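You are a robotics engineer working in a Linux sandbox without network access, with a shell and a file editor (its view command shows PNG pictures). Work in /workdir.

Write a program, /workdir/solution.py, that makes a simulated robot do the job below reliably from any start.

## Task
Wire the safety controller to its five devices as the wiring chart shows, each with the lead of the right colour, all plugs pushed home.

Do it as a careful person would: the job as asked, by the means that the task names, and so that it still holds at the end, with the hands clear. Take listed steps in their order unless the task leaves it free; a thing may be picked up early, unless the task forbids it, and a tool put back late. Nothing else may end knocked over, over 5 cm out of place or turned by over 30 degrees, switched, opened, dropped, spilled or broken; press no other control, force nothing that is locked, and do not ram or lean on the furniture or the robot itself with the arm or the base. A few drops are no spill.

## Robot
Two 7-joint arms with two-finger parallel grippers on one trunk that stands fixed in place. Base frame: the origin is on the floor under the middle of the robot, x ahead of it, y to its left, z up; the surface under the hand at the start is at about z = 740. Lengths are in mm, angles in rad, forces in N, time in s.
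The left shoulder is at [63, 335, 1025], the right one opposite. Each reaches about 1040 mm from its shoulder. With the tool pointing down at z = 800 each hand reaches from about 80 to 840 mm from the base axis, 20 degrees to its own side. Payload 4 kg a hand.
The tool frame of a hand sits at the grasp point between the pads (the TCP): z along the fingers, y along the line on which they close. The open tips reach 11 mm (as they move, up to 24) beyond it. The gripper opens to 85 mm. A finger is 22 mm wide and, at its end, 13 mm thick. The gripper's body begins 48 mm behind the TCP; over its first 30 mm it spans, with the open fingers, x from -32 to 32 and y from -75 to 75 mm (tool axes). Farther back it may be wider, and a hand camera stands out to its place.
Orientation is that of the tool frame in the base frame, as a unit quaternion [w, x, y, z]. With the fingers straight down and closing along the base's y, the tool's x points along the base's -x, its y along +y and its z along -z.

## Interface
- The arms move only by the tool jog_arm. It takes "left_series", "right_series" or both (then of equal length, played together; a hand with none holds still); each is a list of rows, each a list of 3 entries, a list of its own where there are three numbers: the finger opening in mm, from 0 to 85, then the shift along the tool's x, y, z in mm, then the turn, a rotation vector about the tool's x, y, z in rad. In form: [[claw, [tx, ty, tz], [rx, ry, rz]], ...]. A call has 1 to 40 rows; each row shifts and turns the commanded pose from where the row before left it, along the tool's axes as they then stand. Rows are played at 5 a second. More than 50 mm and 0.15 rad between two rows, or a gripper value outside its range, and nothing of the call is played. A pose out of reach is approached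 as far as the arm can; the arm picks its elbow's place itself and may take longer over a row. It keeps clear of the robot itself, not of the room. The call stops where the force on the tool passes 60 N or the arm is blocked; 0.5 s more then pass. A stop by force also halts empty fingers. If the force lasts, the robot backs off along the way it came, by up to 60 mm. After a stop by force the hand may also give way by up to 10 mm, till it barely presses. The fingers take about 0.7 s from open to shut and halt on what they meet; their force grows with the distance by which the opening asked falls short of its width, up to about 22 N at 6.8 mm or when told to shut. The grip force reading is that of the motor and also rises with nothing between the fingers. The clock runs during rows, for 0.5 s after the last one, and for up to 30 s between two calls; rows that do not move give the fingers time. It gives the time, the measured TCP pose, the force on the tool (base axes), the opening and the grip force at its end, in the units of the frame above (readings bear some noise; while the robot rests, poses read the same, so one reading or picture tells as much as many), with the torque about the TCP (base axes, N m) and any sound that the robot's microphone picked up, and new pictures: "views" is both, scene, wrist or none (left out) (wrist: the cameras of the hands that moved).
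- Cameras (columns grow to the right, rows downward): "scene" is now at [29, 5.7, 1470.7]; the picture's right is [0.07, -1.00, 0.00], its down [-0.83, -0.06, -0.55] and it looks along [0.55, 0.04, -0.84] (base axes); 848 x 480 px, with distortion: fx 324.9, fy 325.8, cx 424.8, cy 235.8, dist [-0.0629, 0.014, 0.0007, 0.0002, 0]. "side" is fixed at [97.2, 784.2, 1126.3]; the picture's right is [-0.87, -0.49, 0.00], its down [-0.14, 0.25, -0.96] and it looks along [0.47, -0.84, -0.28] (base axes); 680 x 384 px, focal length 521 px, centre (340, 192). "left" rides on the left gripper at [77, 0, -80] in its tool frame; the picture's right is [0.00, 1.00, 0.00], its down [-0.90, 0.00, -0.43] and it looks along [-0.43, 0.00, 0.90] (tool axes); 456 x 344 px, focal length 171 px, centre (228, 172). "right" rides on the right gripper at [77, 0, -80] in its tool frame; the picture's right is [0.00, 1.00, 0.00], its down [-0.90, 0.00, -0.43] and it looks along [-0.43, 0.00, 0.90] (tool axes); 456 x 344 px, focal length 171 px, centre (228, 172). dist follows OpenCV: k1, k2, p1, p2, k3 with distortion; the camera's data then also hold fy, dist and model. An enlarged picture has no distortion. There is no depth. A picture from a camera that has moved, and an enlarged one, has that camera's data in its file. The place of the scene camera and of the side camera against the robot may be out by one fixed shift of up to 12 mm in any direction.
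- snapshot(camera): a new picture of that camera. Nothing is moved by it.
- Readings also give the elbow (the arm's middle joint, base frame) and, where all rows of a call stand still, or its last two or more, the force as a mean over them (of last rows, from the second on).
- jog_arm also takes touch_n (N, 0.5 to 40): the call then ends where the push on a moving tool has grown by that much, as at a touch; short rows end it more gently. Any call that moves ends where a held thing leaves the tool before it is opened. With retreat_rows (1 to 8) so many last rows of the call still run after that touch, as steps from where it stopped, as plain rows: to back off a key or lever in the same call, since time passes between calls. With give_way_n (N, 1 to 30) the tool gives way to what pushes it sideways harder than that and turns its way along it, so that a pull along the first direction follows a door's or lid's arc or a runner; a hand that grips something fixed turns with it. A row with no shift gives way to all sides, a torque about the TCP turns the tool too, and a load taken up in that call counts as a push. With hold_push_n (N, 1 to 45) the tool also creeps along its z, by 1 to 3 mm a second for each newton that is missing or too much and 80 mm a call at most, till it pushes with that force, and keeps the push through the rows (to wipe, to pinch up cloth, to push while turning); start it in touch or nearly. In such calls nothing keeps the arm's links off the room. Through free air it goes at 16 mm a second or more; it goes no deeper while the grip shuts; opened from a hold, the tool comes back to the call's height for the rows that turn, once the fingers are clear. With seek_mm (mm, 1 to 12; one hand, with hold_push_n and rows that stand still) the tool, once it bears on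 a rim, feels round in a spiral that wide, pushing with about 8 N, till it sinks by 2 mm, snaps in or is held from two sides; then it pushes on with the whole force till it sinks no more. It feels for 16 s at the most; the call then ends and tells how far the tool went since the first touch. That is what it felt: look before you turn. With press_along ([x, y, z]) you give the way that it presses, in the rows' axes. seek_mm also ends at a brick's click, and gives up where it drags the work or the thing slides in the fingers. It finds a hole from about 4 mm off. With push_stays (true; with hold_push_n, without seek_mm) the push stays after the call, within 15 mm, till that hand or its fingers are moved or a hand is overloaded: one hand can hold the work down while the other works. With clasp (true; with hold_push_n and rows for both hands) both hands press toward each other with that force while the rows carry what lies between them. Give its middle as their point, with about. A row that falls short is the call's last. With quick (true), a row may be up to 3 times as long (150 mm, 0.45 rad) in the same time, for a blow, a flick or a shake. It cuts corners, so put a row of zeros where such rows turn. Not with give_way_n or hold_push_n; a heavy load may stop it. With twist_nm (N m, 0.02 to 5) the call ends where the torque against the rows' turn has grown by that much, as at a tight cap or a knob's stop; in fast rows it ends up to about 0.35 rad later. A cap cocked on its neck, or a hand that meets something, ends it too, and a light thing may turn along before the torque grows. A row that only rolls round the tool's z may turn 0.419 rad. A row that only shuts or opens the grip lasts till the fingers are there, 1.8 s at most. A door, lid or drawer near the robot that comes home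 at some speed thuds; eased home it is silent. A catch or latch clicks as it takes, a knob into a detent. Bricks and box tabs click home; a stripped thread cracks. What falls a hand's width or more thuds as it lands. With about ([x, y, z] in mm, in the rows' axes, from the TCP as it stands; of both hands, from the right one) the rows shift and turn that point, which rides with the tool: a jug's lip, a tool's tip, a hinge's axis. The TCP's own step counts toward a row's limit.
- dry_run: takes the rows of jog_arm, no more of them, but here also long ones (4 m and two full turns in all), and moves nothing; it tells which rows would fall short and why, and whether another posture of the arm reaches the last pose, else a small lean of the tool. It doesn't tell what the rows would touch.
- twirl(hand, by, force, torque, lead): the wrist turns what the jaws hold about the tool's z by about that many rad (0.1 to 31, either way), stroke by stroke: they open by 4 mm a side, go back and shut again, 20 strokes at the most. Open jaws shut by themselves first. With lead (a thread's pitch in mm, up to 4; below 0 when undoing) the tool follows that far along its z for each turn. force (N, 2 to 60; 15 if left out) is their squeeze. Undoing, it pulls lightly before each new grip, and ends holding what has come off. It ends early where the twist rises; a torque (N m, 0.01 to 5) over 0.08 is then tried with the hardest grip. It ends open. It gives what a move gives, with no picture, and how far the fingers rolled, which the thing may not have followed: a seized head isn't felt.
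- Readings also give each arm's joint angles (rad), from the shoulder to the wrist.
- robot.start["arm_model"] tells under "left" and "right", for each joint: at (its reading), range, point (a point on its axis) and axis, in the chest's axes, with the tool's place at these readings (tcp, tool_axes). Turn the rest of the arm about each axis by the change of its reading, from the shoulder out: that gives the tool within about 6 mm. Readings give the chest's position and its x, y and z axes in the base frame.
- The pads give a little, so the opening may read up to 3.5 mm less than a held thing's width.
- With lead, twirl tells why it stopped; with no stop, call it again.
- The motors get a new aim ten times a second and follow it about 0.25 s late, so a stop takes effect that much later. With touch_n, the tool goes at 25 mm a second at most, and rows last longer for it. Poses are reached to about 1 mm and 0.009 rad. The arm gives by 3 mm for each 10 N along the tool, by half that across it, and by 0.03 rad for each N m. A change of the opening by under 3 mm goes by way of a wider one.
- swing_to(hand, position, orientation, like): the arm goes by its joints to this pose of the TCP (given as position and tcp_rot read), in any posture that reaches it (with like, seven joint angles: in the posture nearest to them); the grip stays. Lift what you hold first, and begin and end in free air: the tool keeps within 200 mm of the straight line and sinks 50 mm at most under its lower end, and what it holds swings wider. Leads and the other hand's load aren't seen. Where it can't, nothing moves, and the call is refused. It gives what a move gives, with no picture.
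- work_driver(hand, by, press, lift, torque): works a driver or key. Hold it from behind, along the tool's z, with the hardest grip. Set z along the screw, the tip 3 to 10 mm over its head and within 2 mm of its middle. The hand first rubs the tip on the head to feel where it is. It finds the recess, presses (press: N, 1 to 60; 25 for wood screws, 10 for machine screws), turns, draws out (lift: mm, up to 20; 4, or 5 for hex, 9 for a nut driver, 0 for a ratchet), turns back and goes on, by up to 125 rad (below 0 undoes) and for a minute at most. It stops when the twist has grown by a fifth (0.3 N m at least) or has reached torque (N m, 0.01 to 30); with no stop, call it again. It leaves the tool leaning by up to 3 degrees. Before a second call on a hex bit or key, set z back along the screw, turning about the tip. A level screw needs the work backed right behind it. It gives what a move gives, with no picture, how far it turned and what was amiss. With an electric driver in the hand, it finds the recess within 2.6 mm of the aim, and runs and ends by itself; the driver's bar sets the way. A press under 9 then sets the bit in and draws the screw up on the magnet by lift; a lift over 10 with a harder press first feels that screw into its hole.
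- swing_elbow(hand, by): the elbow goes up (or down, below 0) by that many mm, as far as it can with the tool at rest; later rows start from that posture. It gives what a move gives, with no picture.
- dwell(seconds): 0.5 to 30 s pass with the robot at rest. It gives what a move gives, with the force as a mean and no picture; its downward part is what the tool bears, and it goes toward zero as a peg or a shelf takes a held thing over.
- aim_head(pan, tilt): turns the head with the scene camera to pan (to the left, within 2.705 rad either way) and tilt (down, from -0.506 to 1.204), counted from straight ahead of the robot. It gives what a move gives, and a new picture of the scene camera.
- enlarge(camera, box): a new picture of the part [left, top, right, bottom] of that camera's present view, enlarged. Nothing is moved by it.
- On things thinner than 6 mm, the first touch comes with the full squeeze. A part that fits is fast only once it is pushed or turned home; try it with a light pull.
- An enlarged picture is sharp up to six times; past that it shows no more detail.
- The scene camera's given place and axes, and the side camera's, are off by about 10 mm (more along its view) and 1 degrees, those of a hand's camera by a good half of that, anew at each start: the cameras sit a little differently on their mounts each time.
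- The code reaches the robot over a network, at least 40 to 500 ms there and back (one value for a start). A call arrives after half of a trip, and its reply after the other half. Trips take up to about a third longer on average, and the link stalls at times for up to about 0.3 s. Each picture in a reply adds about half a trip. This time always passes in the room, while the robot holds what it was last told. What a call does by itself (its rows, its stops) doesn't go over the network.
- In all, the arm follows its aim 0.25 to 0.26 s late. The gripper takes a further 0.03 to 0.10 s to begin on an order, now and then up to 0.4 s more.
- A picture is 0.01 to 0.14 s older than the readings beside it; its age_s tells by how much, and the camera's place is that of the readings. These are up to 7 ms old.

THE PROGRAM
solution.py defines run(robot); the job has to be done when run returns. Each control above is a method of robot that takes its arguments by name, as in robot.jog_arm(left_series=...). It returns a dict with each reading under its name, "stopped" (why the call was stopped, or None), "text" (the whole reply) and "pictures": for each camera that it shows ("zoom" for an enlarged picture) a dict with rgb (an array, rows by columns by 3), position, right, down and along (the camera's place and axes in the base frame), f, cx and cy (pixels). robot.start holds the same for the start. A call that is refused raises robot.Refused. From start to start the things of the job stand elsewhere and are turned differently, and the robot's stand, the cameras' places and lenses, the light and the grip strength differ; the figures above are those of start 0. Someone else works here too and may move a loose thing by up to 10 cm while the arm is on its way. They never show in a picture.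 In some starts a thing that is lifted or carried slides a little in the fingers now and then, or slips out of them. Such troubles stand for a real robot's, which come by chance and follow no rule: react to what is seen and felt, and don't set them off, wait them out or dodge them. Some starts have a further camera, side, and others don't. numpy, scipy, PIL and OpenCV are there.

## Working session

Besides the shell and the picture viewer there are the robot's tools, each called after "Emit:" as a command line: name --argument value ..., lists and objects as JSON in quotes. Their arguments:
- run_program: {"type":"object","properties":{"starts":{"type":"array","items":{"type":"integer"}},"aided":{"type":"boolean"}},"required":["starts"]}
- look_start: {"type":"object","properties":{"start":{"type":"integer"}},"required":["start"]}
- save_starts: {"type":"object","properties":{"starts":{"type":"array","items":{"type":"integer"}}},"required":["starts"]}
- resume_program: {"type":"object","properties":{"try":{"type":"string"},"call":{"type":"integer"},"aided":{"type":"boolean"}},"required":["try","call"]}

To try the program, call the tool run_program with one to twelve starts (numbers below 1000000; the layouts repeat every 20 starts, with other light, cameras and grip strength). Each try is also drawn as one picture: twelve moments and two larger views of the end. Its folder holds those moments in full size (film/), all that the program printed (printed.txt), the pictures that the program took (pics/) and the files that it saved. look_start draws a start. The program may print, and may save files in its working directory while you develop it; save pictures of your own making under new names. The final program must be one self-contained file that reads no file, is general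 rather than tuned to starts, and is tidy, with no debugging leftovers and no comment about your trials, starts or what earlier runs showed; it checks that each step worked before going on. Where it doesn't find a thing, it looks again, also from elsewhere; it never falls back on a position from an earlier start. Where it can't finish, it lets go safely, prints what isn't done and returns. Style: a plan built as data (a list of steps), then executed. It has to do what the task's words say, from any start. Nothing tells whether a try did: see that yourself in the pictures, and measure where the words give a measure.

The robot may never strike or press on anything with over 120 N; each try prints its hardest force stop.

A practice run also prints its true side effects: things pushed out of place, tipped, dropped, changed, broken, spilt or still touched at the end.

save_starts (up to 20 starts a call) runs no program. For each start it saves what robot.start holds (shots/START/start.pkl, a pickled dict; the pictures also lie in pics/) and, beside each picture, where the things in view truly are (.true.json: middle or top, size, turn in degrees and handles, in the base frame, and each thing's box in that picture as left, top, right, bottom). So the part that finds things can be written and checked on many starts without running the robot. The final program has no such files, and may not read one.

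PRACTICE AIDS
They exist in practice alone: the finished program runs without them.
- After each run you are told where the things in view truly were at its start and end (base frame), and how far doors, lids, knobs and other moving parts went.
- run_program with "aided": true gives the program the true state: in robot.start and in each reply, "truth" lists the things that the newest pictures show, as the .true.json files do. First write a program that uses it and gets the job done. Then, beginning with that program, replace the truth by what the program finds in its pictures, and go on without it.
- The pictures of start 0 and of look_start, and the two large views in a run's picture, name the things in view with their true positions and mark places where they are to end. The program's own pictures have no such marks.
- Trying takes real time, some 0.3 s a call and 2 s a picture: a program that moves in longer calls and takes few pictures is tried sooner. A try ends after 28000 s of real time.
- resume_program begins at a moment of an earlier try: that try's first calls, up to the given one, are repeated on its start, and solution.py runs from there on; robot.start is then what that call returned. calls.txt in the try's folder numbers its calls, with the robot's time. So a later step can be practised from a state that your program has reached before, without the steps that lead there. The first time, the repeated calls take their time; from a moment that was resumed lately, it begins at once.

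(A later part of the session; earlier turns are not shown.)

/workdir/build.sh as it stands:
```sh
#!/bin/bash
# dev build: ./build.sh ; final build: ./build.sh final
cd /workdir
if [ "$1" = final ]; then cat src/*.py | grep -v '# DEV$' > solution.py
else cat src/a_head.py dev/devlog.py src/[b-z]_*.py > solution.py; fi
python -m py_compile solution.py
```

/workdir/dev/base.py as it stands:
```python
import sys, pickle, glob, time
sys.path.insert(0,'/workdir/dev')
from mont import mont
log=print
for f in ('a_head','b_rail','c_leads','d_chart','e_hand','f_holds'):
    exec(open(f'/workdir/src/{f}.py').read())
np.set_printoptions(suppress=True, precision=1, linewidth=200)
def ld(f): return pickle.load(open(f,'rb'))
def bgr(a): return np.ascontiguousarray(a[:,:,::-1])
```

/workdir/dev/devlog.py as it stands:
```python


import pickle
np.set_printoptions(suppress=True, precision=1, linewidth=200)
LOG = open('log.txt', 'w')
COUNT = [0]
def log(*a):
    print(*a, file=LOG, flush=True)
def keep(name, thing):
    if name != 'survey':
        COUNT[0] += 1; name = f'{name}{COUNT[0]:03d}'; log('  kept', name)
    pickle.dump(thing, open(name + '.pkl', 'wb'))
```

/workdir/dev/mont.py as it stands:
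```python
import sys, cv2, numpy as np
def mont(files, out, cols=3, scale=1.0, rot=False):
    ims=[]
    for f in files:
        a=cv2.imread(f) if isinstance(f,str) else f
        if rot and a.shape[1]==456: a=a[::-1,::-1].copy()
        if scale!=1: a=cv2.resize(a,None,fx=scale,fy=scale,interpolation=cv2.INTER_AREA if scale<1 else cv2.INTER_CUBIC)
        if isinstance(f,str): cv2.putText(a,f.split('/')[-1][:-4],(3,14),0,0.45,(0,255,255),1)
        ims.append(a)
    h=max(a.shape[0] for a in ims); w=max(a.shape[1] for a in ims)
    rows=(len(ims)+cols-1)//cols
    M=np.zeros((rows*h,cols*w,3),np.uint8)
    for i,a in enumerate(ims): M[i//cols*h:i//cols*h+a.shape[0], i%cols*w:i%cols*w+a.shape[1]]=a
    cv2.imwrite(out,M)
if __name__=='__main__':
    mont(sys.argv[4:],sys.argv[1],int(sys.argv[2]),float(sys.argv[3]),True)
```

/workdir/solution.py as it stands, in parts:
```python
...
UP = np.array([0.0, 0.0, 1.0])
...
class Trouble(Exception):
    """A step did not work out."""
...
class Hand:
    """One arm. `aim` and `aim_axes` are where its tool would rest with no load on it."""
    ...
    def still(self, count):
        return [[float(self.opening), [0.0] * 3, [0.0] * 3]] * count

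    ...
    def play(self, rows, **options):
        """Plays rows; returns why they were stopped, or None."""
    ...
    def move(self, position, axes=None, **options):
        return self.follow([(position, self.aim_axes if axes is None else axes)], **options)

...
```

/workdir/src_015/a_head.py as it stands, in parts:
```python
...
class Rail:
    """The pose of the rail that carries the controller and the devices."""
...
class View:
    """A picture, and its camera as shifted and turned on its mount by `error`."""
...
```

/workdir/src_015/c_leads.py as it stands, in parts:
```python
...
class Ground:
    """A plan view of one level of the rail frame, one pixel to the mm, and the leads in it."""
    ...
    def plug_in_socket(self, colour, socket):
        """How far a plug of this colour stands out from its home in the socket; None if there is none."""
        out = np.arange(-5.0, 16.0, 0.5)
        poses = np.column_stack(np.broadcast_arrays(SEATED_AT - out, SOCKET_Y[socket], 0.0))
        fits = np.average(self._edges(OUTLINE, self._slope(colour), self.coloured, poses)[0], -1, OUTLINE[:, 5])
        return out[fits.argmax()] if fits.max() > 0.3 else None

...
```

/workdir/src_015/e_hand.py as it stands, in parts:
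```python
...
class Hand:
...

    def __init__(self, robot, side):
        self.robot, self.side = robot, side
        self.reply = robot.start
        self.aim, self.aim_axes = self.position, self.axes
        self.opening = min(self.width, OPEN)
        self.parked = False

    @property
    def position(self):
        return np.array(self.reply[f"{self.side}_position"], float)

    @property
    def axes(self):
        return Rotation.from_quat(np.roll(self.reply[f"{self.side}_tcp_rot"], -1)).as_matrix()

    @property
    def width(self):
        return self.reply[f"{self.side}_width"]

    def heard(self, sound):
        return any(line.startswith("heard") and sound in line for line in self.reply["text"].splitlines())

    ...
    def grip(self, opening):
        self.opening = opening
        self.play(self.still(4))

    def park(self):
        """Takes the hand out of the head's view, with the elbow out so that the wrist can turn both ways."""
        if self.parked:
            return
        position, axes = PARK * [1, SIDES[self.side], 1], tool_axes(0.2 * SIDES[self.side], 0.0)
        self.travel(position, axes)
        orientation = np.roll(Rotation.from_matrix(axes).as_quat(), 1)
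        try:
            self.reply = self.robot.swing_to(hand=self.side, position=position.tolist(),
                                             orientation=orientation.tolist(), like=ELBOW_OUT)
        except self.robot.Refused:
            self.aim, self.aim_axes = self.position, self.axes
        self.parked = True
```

```bash
cd /workdir; cat > dev/first.py <<'E'
exec(open('/workdir/dev/base.py').read())
RUNS='014_start40 015_start41 015_start42 014_start43 015_start44 014_start45 014_start46 015_start47 015_start48 015_start49 015_start50 015_start51 015_start52 015_start53 015_start54 015_start55 011_start36 011_start37 009_start18 011_start39'.split()
def table_of(r,i=0,x0=-345):
    s=ld(f'runs/{r}/survey.pkl'); rail=Rail(s['pose']); d=ld(sorted(glob.glob(f'runs/{r}/over*.pkl'))[i])
    return Ground([View(p,s['errors'][0]) for p in d['pics']],rail,(x0,10),(-530,450)),rail
E
python - <<'E'
exec(open('/workdir/dev/first.py').read())
ims=[]
for k,y in ((0,130),(0,-210),(1,140),(3,-190),(4,-240),(5,20),(6,130),(6,-210),(7,-220),(9,-100),(10,-30),(11,140),(12,50),(13,40),(14,-90),(15,10),(16,-80),(17,-80),(19,140),(3,20)):
    g,rail=table_of(RUNS[k]); j=int(y+530)
    im=bgr(np.clip(g.rgb[:330,j-110:j+110],0,255).astype(np.uint8)[::-1,::-1]); im=cv2.resize(im,None,fx=1.05,fy=1.05)
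    cv2.putText(im,f'{k} y{y}',(3,14),0,0.5,(0,255,255),1); ims.append(im)
mont(ims,'v/a.png',7)
E
```

```text
(no output)
```

View /workdir/v/a.png

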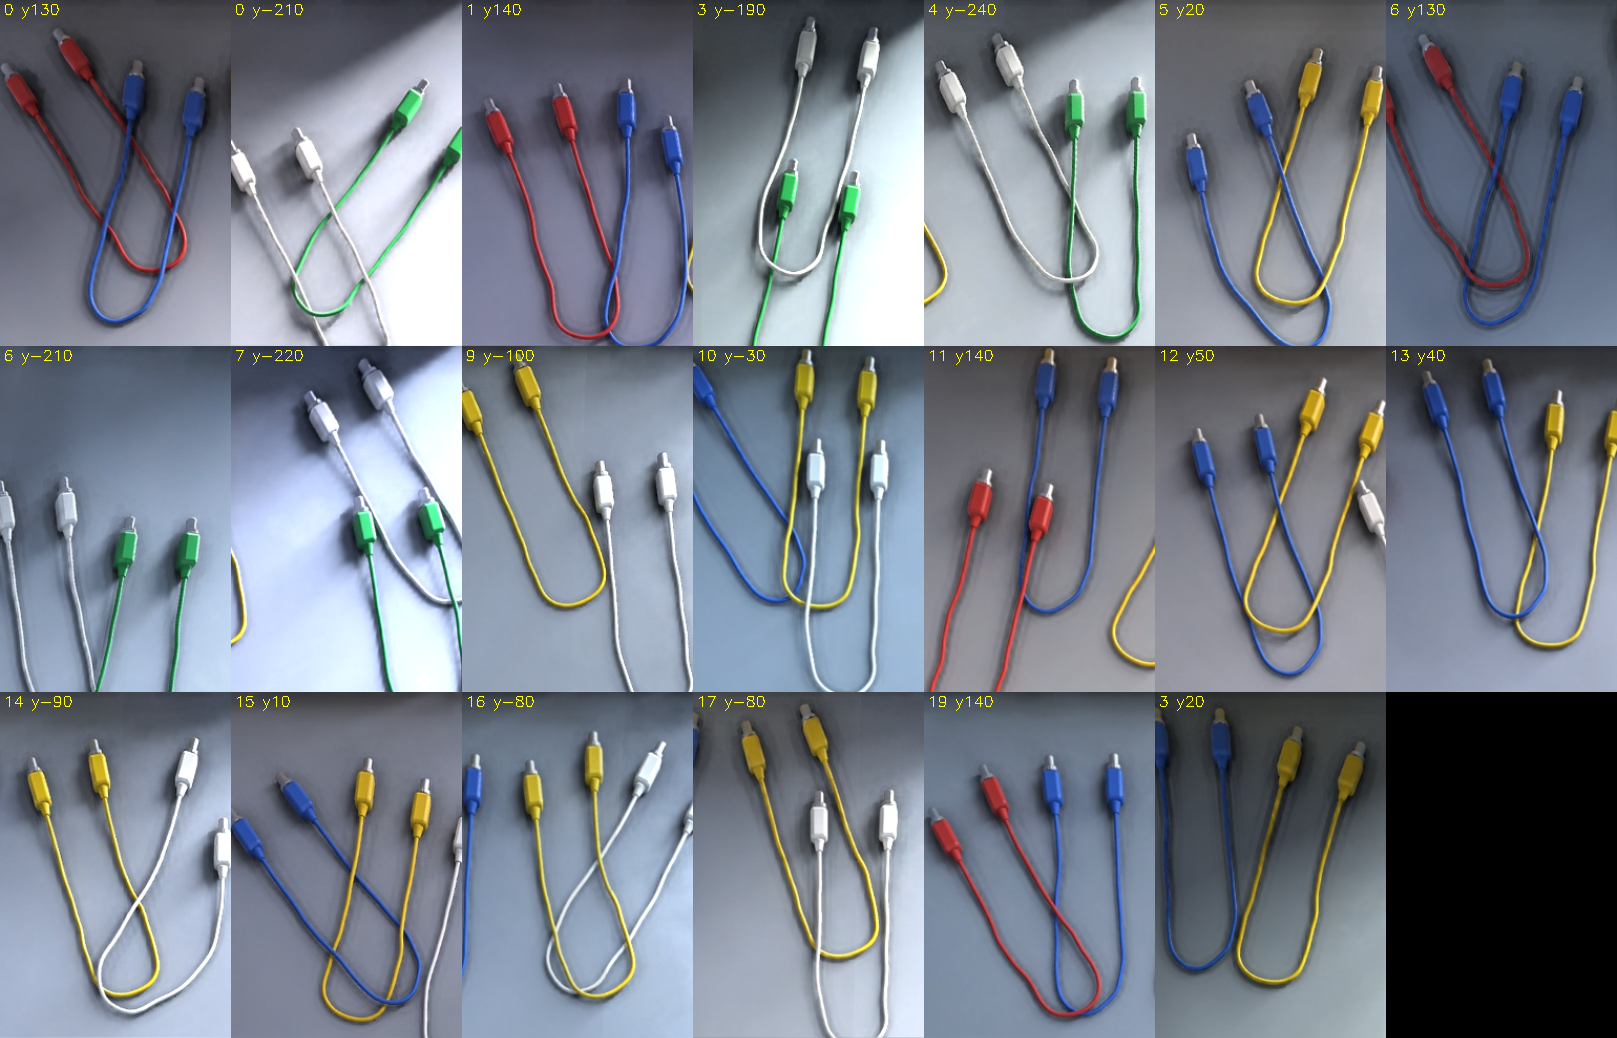

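```bash
cd /workdir; grep -n -A16 "== white 6 \[-27" runs/015_start53/log.txt | sed -e 's/the force on the tool changed.*measured one/TOUCH/' -e 's/ (.* hand)//' | cut -c1-150; grep -E " (6[6-9][0-9]|7[0-2][0-9])\.[0-9] s" runs/015_start53/calls.txt | tr '\n' ';' | cut -c1-900
```

```text
261:== white 6 [-27. -35.] 0.61 Shift l 23.1 cable72 0.5  (array([-110.,  -70.]), '-0.61')
262-      left t 583.5 p [604.1 -47.4 838.9] F [0.5, 0.8, 0.6] w 0.0 None [] 
263-      left t 586.7 p [603.6 -47.3 773.7] F [-0.4, -0.1, 0.2] w 0.0 None [] 5
264-      left t 588.3 p [603.7 -47.2 773.8] F [-0.3, -0.6, -0.7] w 16.3 None [] 
265-      left t 589.5 p [603.6 -47.5 764.7] F [-0.1, 1.4, 3.2] w 15.8 None [] 5
266-  down [-1.2 -0.7  0.1]
267-      left t 591.2 p [604.  -47.9 764.6] F [0.2, -0.3, 3.7] w 3.3 None [] 
268-      left t 596.1 p [529.3 -94.3 771.9] F [0.7, 0.5, 0.1] w 3.3 stopped in row 12: the force on the tool changed by as much as was asked; the com
269-      left t 597.1 p [530.  -93.5 764.7] F [1.3, 0.3, 1.2] w 3.3 None [] 5
270-      left t 598.6 p [529.1 -93.8 764.9] F [1.0, 0.5, -0.1] w 23.9 None [] 
271-      left t 600.2 p [532.5 -92.1 848.6] F [5.6, 1.0, -1.9] w 24.3 None [] 
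272-  trouble the lead caught on something
273-      left t 602.5 p [534.1 -90.8 849.2] F [2.0, -0.4, -2.4] w 24.8 None [] 
274-      left t 604.3 p [538.4 -84.4 907. ] F [27.0, -1.9, -22.6] w 25.5 None [] 
275-      left t 605.4 p [520.7 -44.4 936.2] F [-0.9, -0.8, 1.6] w 25.3 stopped in row 3: the force on the tool passed its limit at 60 N (the readings
276-  trouble the left hand was stopped: stopped in row 3: the force on the tool passed its limit at 60 N (the readings are from after the stop); the 
277-      left t 606.8 p [521.6 -43.3 935.6] F [-1.0, 0.4, 0.5] w 25.3 None [] 
281 660.0 s jog_arm;282 661.6 s jog_arm;283 664.0 s jog_arm;284 664.1 s enlarge;285 665.4 s dry_run;286 667.0 s jog_arm;287 670.2 s jog_arm;288 671.8 s jog_arm;289 673.0 s jog_arm;290 674.6 s jog_arm;291 679.5 s jog_arm;292 680.5 s jog_arm;293 682.1 s jog_arm;294 683.8 s jog_arm;295 688.5 s jog_arm;296 690.1 s swing_to;297 693.7 s jog_arm;298 693.8 s enlarge;299 698.1 s jog_arm;300 698.9 s swing_to;301 699.0 s dry_run;302 705.1 s jog_arm;303 708.4 s jog_arm;304 710.0 s jog_arm;305 711.2 s jog_arm;306 712.9 s jog_arm;307 717.6 s jog_arm;308 718.6 s jog_arm;309 720.4 s jog_arm;310 722.0 s jog_arm;311 726.8 s jog_arm;312 728.8 s swing_to;
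```

```bash
cd /workdir; grep -E " (59[0-9]|60[0-3])\.[0-9] s" runs/015_start53/calls.txt | tr '\n' ';'; cat > dev/exp3.py <<'E'


def run(robot):
    hand = Hand(robot, 'left')
    hand.opening = 24.0
    robot.aim_head(pan=-0.1, tilt=0.85)
    def shot():
        hand.play(hand.still(3), views='wrist')
        robot.enlarge(camera='left', box=[128, 60, 328, 260])
    shot()
    for i in range(3):
        hand.move(hand.aim + 28 * UP, step=10, touch_n=3)
        shot()
E
./build.sh; cat dev/exp3.py >> solution.py
```

```text
245 591.2 s jog_arm;246 596.1 s jog_arm;247 597.1 s jog_arm;248 598.6 s jog_arm;249 600.2 s jog_arm;250 602.5 s jog_arm;
```

Emit:
resume_program --try "015_start53" --call 248

```text
start 53: the program ran to its end; ended at 634 s after 12 calls; force stops 0; side effects: green lead is still touched; blue lead is still touched; picture: runs/018_start53/film.png
truly, at the start (base frame, mm): red lead middle [432.0, 269.0, 743.0]; red plug middle [560.0, 251.0, 748.0], turned -111.0 degrees; red plug middle [538.0, 195.0, 748.0], turned -111.0 degrees; yellow lead middle [477.0, 12.0, 743.0]; yellow plug middle [605.0, 19.0, 748.0], turned -96.0 degrees; yellow plug middle [598.0, -39.0, 748.0], turned -100.0 degrees; green lead middle [446.0, -240.0, 743.0]; green plug middle [576.0, -244.0, 748.0], turned -105.0 degrees; green plug middle [560.0, -302.0, 748.0], turned -105.0 degrees; blue lead middle [508.0, 71.0, 745.0]; blue plug middle [624.0, 133.0, 748.0], turned -72.0 degrees; blue plug middle [634.0, 77.0, 748.0], turned -76.0 degrees; white lead middle [513.0, -128.0, 743.0]; white plug middle [637.0, -90.0, 748.0], turned -86.0 degrees; white plug middle [641.0, -150.0, 748.0], turned -86.0 degrees
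truly, at the end (base frame, mm): red lead middle [553.0, 144.0, 766.0]; red plug middle [676.0, 185.0, 791.0], turned -90.0 degrees; red plug middle [677.0, 102.0, 791.0], turned -90.0 degrees; yellow lead middle [572.0, 134.0, 775.0]; yellow plug middle [677.0, 265.0, 790.0], turned -89.0 degrees; yellow plug middle [677.0, 66.0, 791.0], turned -89.0 degrees; green lead middle [568.0, -95.0, 804.0]; green plug middle [677.0, 30.0, 790.0], turned -89.0 degrees; green plug middle [677.0, -205.0, 790.0], turned -90.0 degrees; blue lead middle [568.0, -54.0, 805.0]; blue plug middle [677.0, -5.0, 789.0], turned -91.0 degrees; blue plug middle [676.0, -125.0, 791.0], turned -90.0 degrees; white lead middle [573.0, -151.0, 769.0]; white plug middle [667.0, -15.0, 748.0], turned -62.0 degrees; white plug middle [677.0, -285.0, 791.0], turned -90.0 degrees; wiring chart middle [862.0, -34.0, 913.0], turned -90.0 degrees
```

```bash
cd /workdir; grep -v dry runs/018_start53/log.txt | cut -c1-130; python dev/mont.py v/a.png 4 0.85 $(ls runs/018_start53/pics/*_left.png | tail -4) ; python - <<'E'
import cv2,glob,numpy as np
a=cv2.imread('/workdir/v/a.png')
f=cv2.imread('/workdir/runs/018_start53/film.png'); f=f[610:1000]
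W=max(a.shape[1],f.shape[1]); M=np.zeros((a.shape[0]+f.shape[0],W,3),np.uint8); M[:a.shape[0],:a.shape[1]]=a; M[a.shape[0]:,:f.shape[1]]=f; cv2.imwrite('/workdir/v/a.png',M)
E
```

```text
      left t 624.6 p [529.3 -94.2 764.6] F [1.3, -0.4, 0.3] w 24.4 None [] 
      left t 626.5 p [528.8 -94.1 792.7] F [0.8, 0.1, -0.6] w 24.4 None [] 3
      left t 627.7 p [528.5 -94.2 792. ] F [0.1, 1.4, -0.2] w 24.4 None [] 
      left t 629.5 p [529.8 -93.9 819.6] F [2.1, 1.0, -1.6] w 24.4 None [] 3
      left t 630.7 p [529.6 -94.1 819.3] F [2.4, -0.1, -0.8] w 24.4 None [] 
      left t 632.5 p [530.9 -92.6 836.6] F [2.1, -0.2, -0.1] w 24.4 stopped in row 3 (left hand): the force on the tool changed by
      left t 633.7 p [529.9 -93.3 835.6] F [2.2, 0.3, -0.7] w 24.4 None [] 
```

View /workdir/v/a.png

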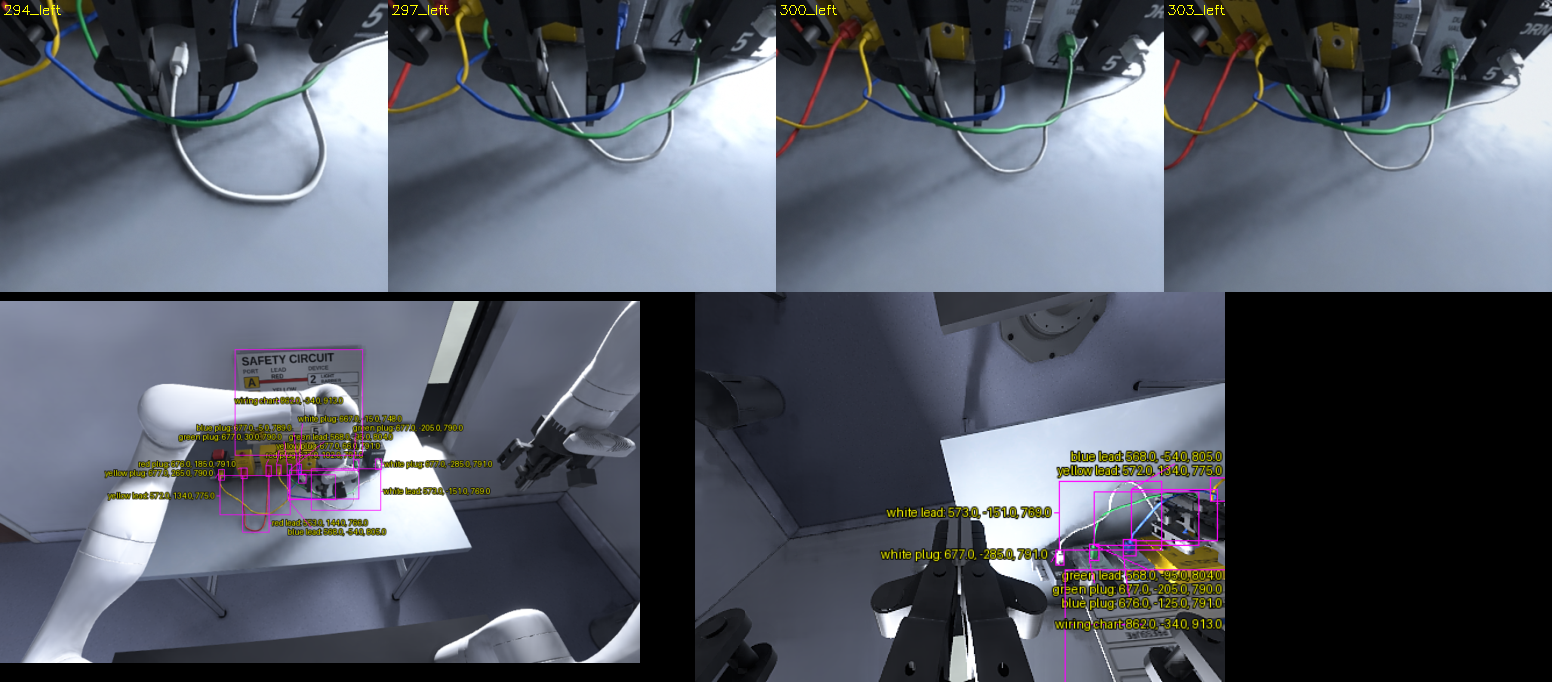

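```bash
cd /workdir; python - <<'E'
import re
p='src/e_hand.py'; s=open(p).read()
s=s.replace('''    def heard(self, sound):''','''    @property
    def force(self):
        return np.array(self.reply[f"{self.side}_ft_force"], float)

    def heard(self, sound):''')
s=s.replace('''    def park(self):''','''    def withdraw(self, opening, way, distance):
        """Lets go and backs off, giving slack to any cable that rides on the fingers; ends with them shut and empty."""
        goal = self.aim + distance * way
        for _ in range(6):
            if self.opening != opening:
                self.grip(opening)
            stopped = self.move(goal, step=15, rest=3, touch_n=3)
            pull = self.force * [1, 1, 0]
            if stopped or np.linalg.norm(self.force) > 2.2:
                before = self.aim
                self.move(before + 30 * pull / max(np.linalg.norm(pull), 1.5), step=10, touch_n=5)
                goal = goal + self.aim - before
                continue
            self.grip(0.0)
            if self.width < 1.0:
                return
            opening, goal = opening + 8, goal + 20 * way
        raise Trouble(f"a cable clings to the {self.side} hand")

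    def park(self):''')
open(p,'w').write(s)
E
cat > dev/exp3.py <<'E'


def run(robot):
    hand = Hand(robot, 'left')
    hand.opening = 24.0
    hand.withdraw(24.0, UP, 115)
    hand.play(hand.still(3), views='wrist')
    hand.park()
E
./build.sh; cat dev/exp3.py >> solution.py; grep -n "pop" runs/015_start47/log.txt runs/015_start53/log.txt runs/015_start51/log.txt| sed -e 's/stopped in.*measured one/STOP/' | cut -c1-150; for s in 47 53; do grep check runs/015_start$s/log.txt | awk '{printf "%s%s:%s%s ", substr($2,1,1),$3,$4,($5=="True"?"E":"")}'; echo; done; grep -A12 -m1 "== green 4" runs/015_start47/log.txt | cut -c1-130 | tail -6
```

```text
runs/015_start53/log.txt:275:      left t 605.4 p [520.7 -44.4 936.2] F [-0.9, -0.8, 1.6] w 25.3 STOP ['heard: pop'] 
runs/015_start51/log.txt:529:      left t 1102.5 p [588.   19.5 820.2] F [-0.4, -0.2, 0.3] w 16.4 None ['heard: pop'] 
r1:0.5 r2:0.0 y0:0.0 y3:0.5 g4:2.0 g8:1.0 b5:1.0 b7:0.5 w6:-0.5 w9:-0.5 
r1:0.5 r2:0.0 y0:-0.5 y3:None g4:2.5 g8:3.0 b5:2.0 b7:NoneE w6:NoneE w9:-1.0 r1:0.5 r2:0.5 y0:-0.5 y3:None g4:2.5 g8:1.0 b5:2.0 b7:0.5 w6:0.5 w9:-1.0 
      right t 361.0 p [544.4  28.1 846.4] F [-1.6, 0.5, 0.4] w 15.9 None [] 4
      right t 363.0 p [550.8  30.4 815.2] F [-0.2, -0.1, -0.9] w 15.9 None [] 8
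      right t 367.6 p [568.6  31.2 818.5] F [-1.0, -0.1, -1.1] w 15.9 stopped in row 2 (right hand): it sank and bears again, or i
  depth [2.  1.8 3. ] snap
      right t 369.1 p [568.6  31.2 818.4] F [0.0, 0.1, -0.6] w 22.0 None [] 
      right t 370.8 p [558.9  32.3 887. ] F [-0.1, -0.2, 0.2] w 22.0 None [] 
```

Emit:
resume_program --try "015_start53" --call 248

```text
start 53: the program ran to its end; ended at 639 s after 7 calls; force stops 0; side effects: none; picture: runs/019_start53/film.png
truly, at the start (base frame, mm): red lead middle [432.0, 269.0, 743.0]; red plug middle [560.0, 251.0, 748.0], turned -111.0 degrees; red plug middle [538.0, 195.0, 748.0], turned -111.0 degrees; yellow lead middle [477.0, 12.0, 743.0]; yellow plug middle [605.0, 19.0, 748.0], turned -96.0 degrees; yellow plug middle [598.0, -39.0, 748.0], turned -100.0 degrees; green lead middle [446.0, -240.0, 743.0]; green plug middle [576.0, -244.0, 748.0], turned -105.0 degrees; green plug middle [560.0, -302.0, 748.0], turned -105.0 degrees; blue lead middle [508.0, 71.0, 745.0]; blue plug middle [624.0, 133.0, 748.0], turned -72.0 degrees; blue plug middle [634.0, 77.0, 748.0], turned -76.0 degrees; white lead middle [513.0, -128.0, 743.0]; white plug middle [637.0, -90.0, 748.0], turned -86.0 degrees; white plug middle [641.0, -150.0, 748.0], turned -86.0 degrees
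truly, at the end (base frame, mm): red lead middle [554.0, 144.0, 765.0]; red plug middle [676.0, 185.0, 791.0], turned -90.0 degrees; red plug middle [677.0, 102.0, 790.0], turned -90.0 degrees; yellow lead middle [571.0, 138.0, 769.0]; yellow plug middle [677.0, 265.0, 790.0], turned -89.0 degrees; yellow plug middle [677.0, 66.0, 791.0], turned -89.0 degrees; green lead middle [568.0, -94.0, 767.0]; green plug middle [677.0, 30.0, 790.0], turned -89.0 degrees; green plug middle [677.0, -205.0, 790.0], turned -90.0 degrees; blue lead middle [567.0, -34.0, 765.0]; blue plug middle [677.0, -6.0, 789.0], turned -90.0 degrees; blue plug middle [676.0, -125.0, 791.0], turned -90.0 degrees; white lead middle [573.0, -154.0, 758.0]; white plug middle [665.0, -21.0, 748.0], turned -66.0 degrees; white plug middle [677.0, -285.0, 791.0], turned -90.0 degrees
```

```bash
cd /workdir; cat > dev/t15.py <<'E'
exec(open('/workdir/dev/base.py').read())
import re
COL={1:'red',2:'red',0:'yellow',3:'yellow',4:'green',8:'green',5:'blue',7:'blue',6:'white',9:'white'}
for r in sys.argv[1:]:
    s=ld(f'runs/{r}/survey.pkl'); rail=Rail(s['pose']); seated=[]; last=None; res={}
    for line in open(f'runs/{r}/log.txt'):
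        if line.startswith('=='): last=int(line.split()[2])
        if line.startswith('  depth') and 'snap' in line: seated.append(last)
        m=re.match(r'  kept (over\d+)',line)
        if m and seated:
            d=ld(f'runs/{r}/{m[1]}.pkl'); g=Ground([View(p,s['errors'][0]) for p in d['pics']],rail,(-120,15),(-345,265),level=0.0)
            for k in set(seated): res.setdefault(k,[]).append(g.plug_in_socket(COL[k],k))
    print(r[4:],' | '.join(f"{k}:"+(' '.join('N' if v is None else '%g'%v for v in (res[k][0],res[k][-1]))) for k in sorted(res)))
E
python dev/t15.py 014_start40 014_start43 014_start45 014_start46 015_start44 015_start47 015_start48 015_start49 015_start50 015_start52 015_start53 015_start54 015_start55 015_start42 015_start41; ls runs/015_start47 | grep -v pkl | tr '\n' ' '; grep -h "depth.*snap" runs/01[45]*/log.txt | tr -d '[]' | awk '{n++; if ($3>1.2||$3<-1.2||$4>2.5) print $2,$3,$4} END{print n}' | tr '\n' ';'
```

```text
start40 0:0 0.5 | 1:-0.5 0 | 2:-0.5 0 | 3:-0.5 -0.5 | 4:-0.5 0 | 5:1.5 1 | 6:-0.5 1.5 | 7:-0.5 0 | 8:0 0 | 9:0.5 0.5
start43 0:-0.5 0 | 1:0 0 | 2:0 0 | 3:0 0 | 4:1 1 | 5:0 1 | 6:0.5 1.5 | 7:0 1 | 8:-0.5 2 | 9:0 0
start45 0:-0.5 0 | 1:0 0 | 2:-1 -0.5 | 3:-0.5 -0.5 | 4:1 1 | 5:0.5 0.5 | 6:-0.5 -0.5 | 7:0.5 1 | 8:0.5 0.5 | 9:-0.5 -0.5
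start46 0:0 0.5 | 1:0 0 | 2:-0.5 0.5 | 3:0 0.5 | 4:0.5 2 | 5:0 0 | 6:1 1.5 | 7:0.5 0.5 | 8:-0.5 -0.5 | 9:0 0
start44 0:0 0 | 1:0.5 0.5 | 2:0 0 | 3:0.5 0.5 | 4:1 2 | 5:-0.5 -0.5 | 6:-1.5 -2 | 7:0 0 | 8:0 0 | 9:0 0
start47 0:0 0 | 1:0.5 0.5 | 2:0 0 | 3:0.5 0.5 | 4:1.5 2 | 5:0 1 | 6:0 -0.5 | 7:0.5 0.5 | 8:0 1 | 9:-0.5 -0.5
start48 0:0 -0.5 | 1:0 0 | 2:-1 0 | 3:0 0.5 | 4:0 2 | 5:-1 -1 | 6:0.5 0.5 | 7:0 0 | 8:0 1 | 9:-1.5 -1.5
start49 0:0 -0.5 | 1:-0.5 -0.5 | 2:-0.5 -0.5 | 3:-0.5 0.5 | 4:0 0 | 5:0 0 | 6:-2 -2 | 7:-0.5 0 | 8:0.5 0.5 | 9:0 -1.5
start50 0:0 0.5 | 1:0 0 | 2:0 0.5 | 3:-0.5 0.5 | 4:0.5 1 | 5:0 0 | 6:-1 -1.5 | 7:0.5 1 | 8:0.5 1 | 9:-1 -1
start52 0:0 -0.5 | 1:0 0 | 2:0 1 | 3:0.5 1 | 4:1.5 1.5 | 5:1 1 | 6:-0.5 0.5 | 7:0 0 | 8:0.5 1 | 9:-0.5 -0.5
start53 0:0 -0.5 | 1:0.5 0.5 | 2:-1 0.5 | 3:0.5 N | 4:1 2.5 | 5:0 2 | 6:1 0.5 | 7:0.5 0.5 | 8:0.5 1 | 9:-1 -1
start54 0:0 0 | 1:0.5 0.5 | 2:0 0 | 3:-0.5 -0.5 | 4:0.5 0.5 | 5:0 0.5 | 6:-1 -1.5 | 7:0 0.5 | 8:1 1 | 9:-0.5 -5
start55 0:-0.5 0.5 | 1:0 0 | 2:0 0 | 3:-0.5 0 | 4:1 1 | 5:0.5 0.5 | 6:-1.5 -1.5 | 7:-0.5 0 | 8:0 0 | 9:-2 -2
start42 0:0 0 | 1:0 0 | 2:0 0.5 | 3:0 0 | 4:1 N | 5:-0.5 1 | 6:0.5 0.5 | 7:2 1.5 | 8:1 0 | 9:-1 -5
start41 0:-0.5 N | 1:-1 -1.5 | 2:-0.5 -0.5 | 4:0 0.5 | 5:0.5 2 | 6:0 0 | 7:1 1.5 | 8:0.5 0.5 | 9:-1 -1
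calls.txt film.png log.txt printed.txt solution.py -1.9 0.4 3.;2.3 1.3 1.1;0. 1.3 1.2;-1.5 -1.8 0.7;2. 1.8 3.;-0.3 0.4 2.7;-0.5 -0.8 2.6;161;
```

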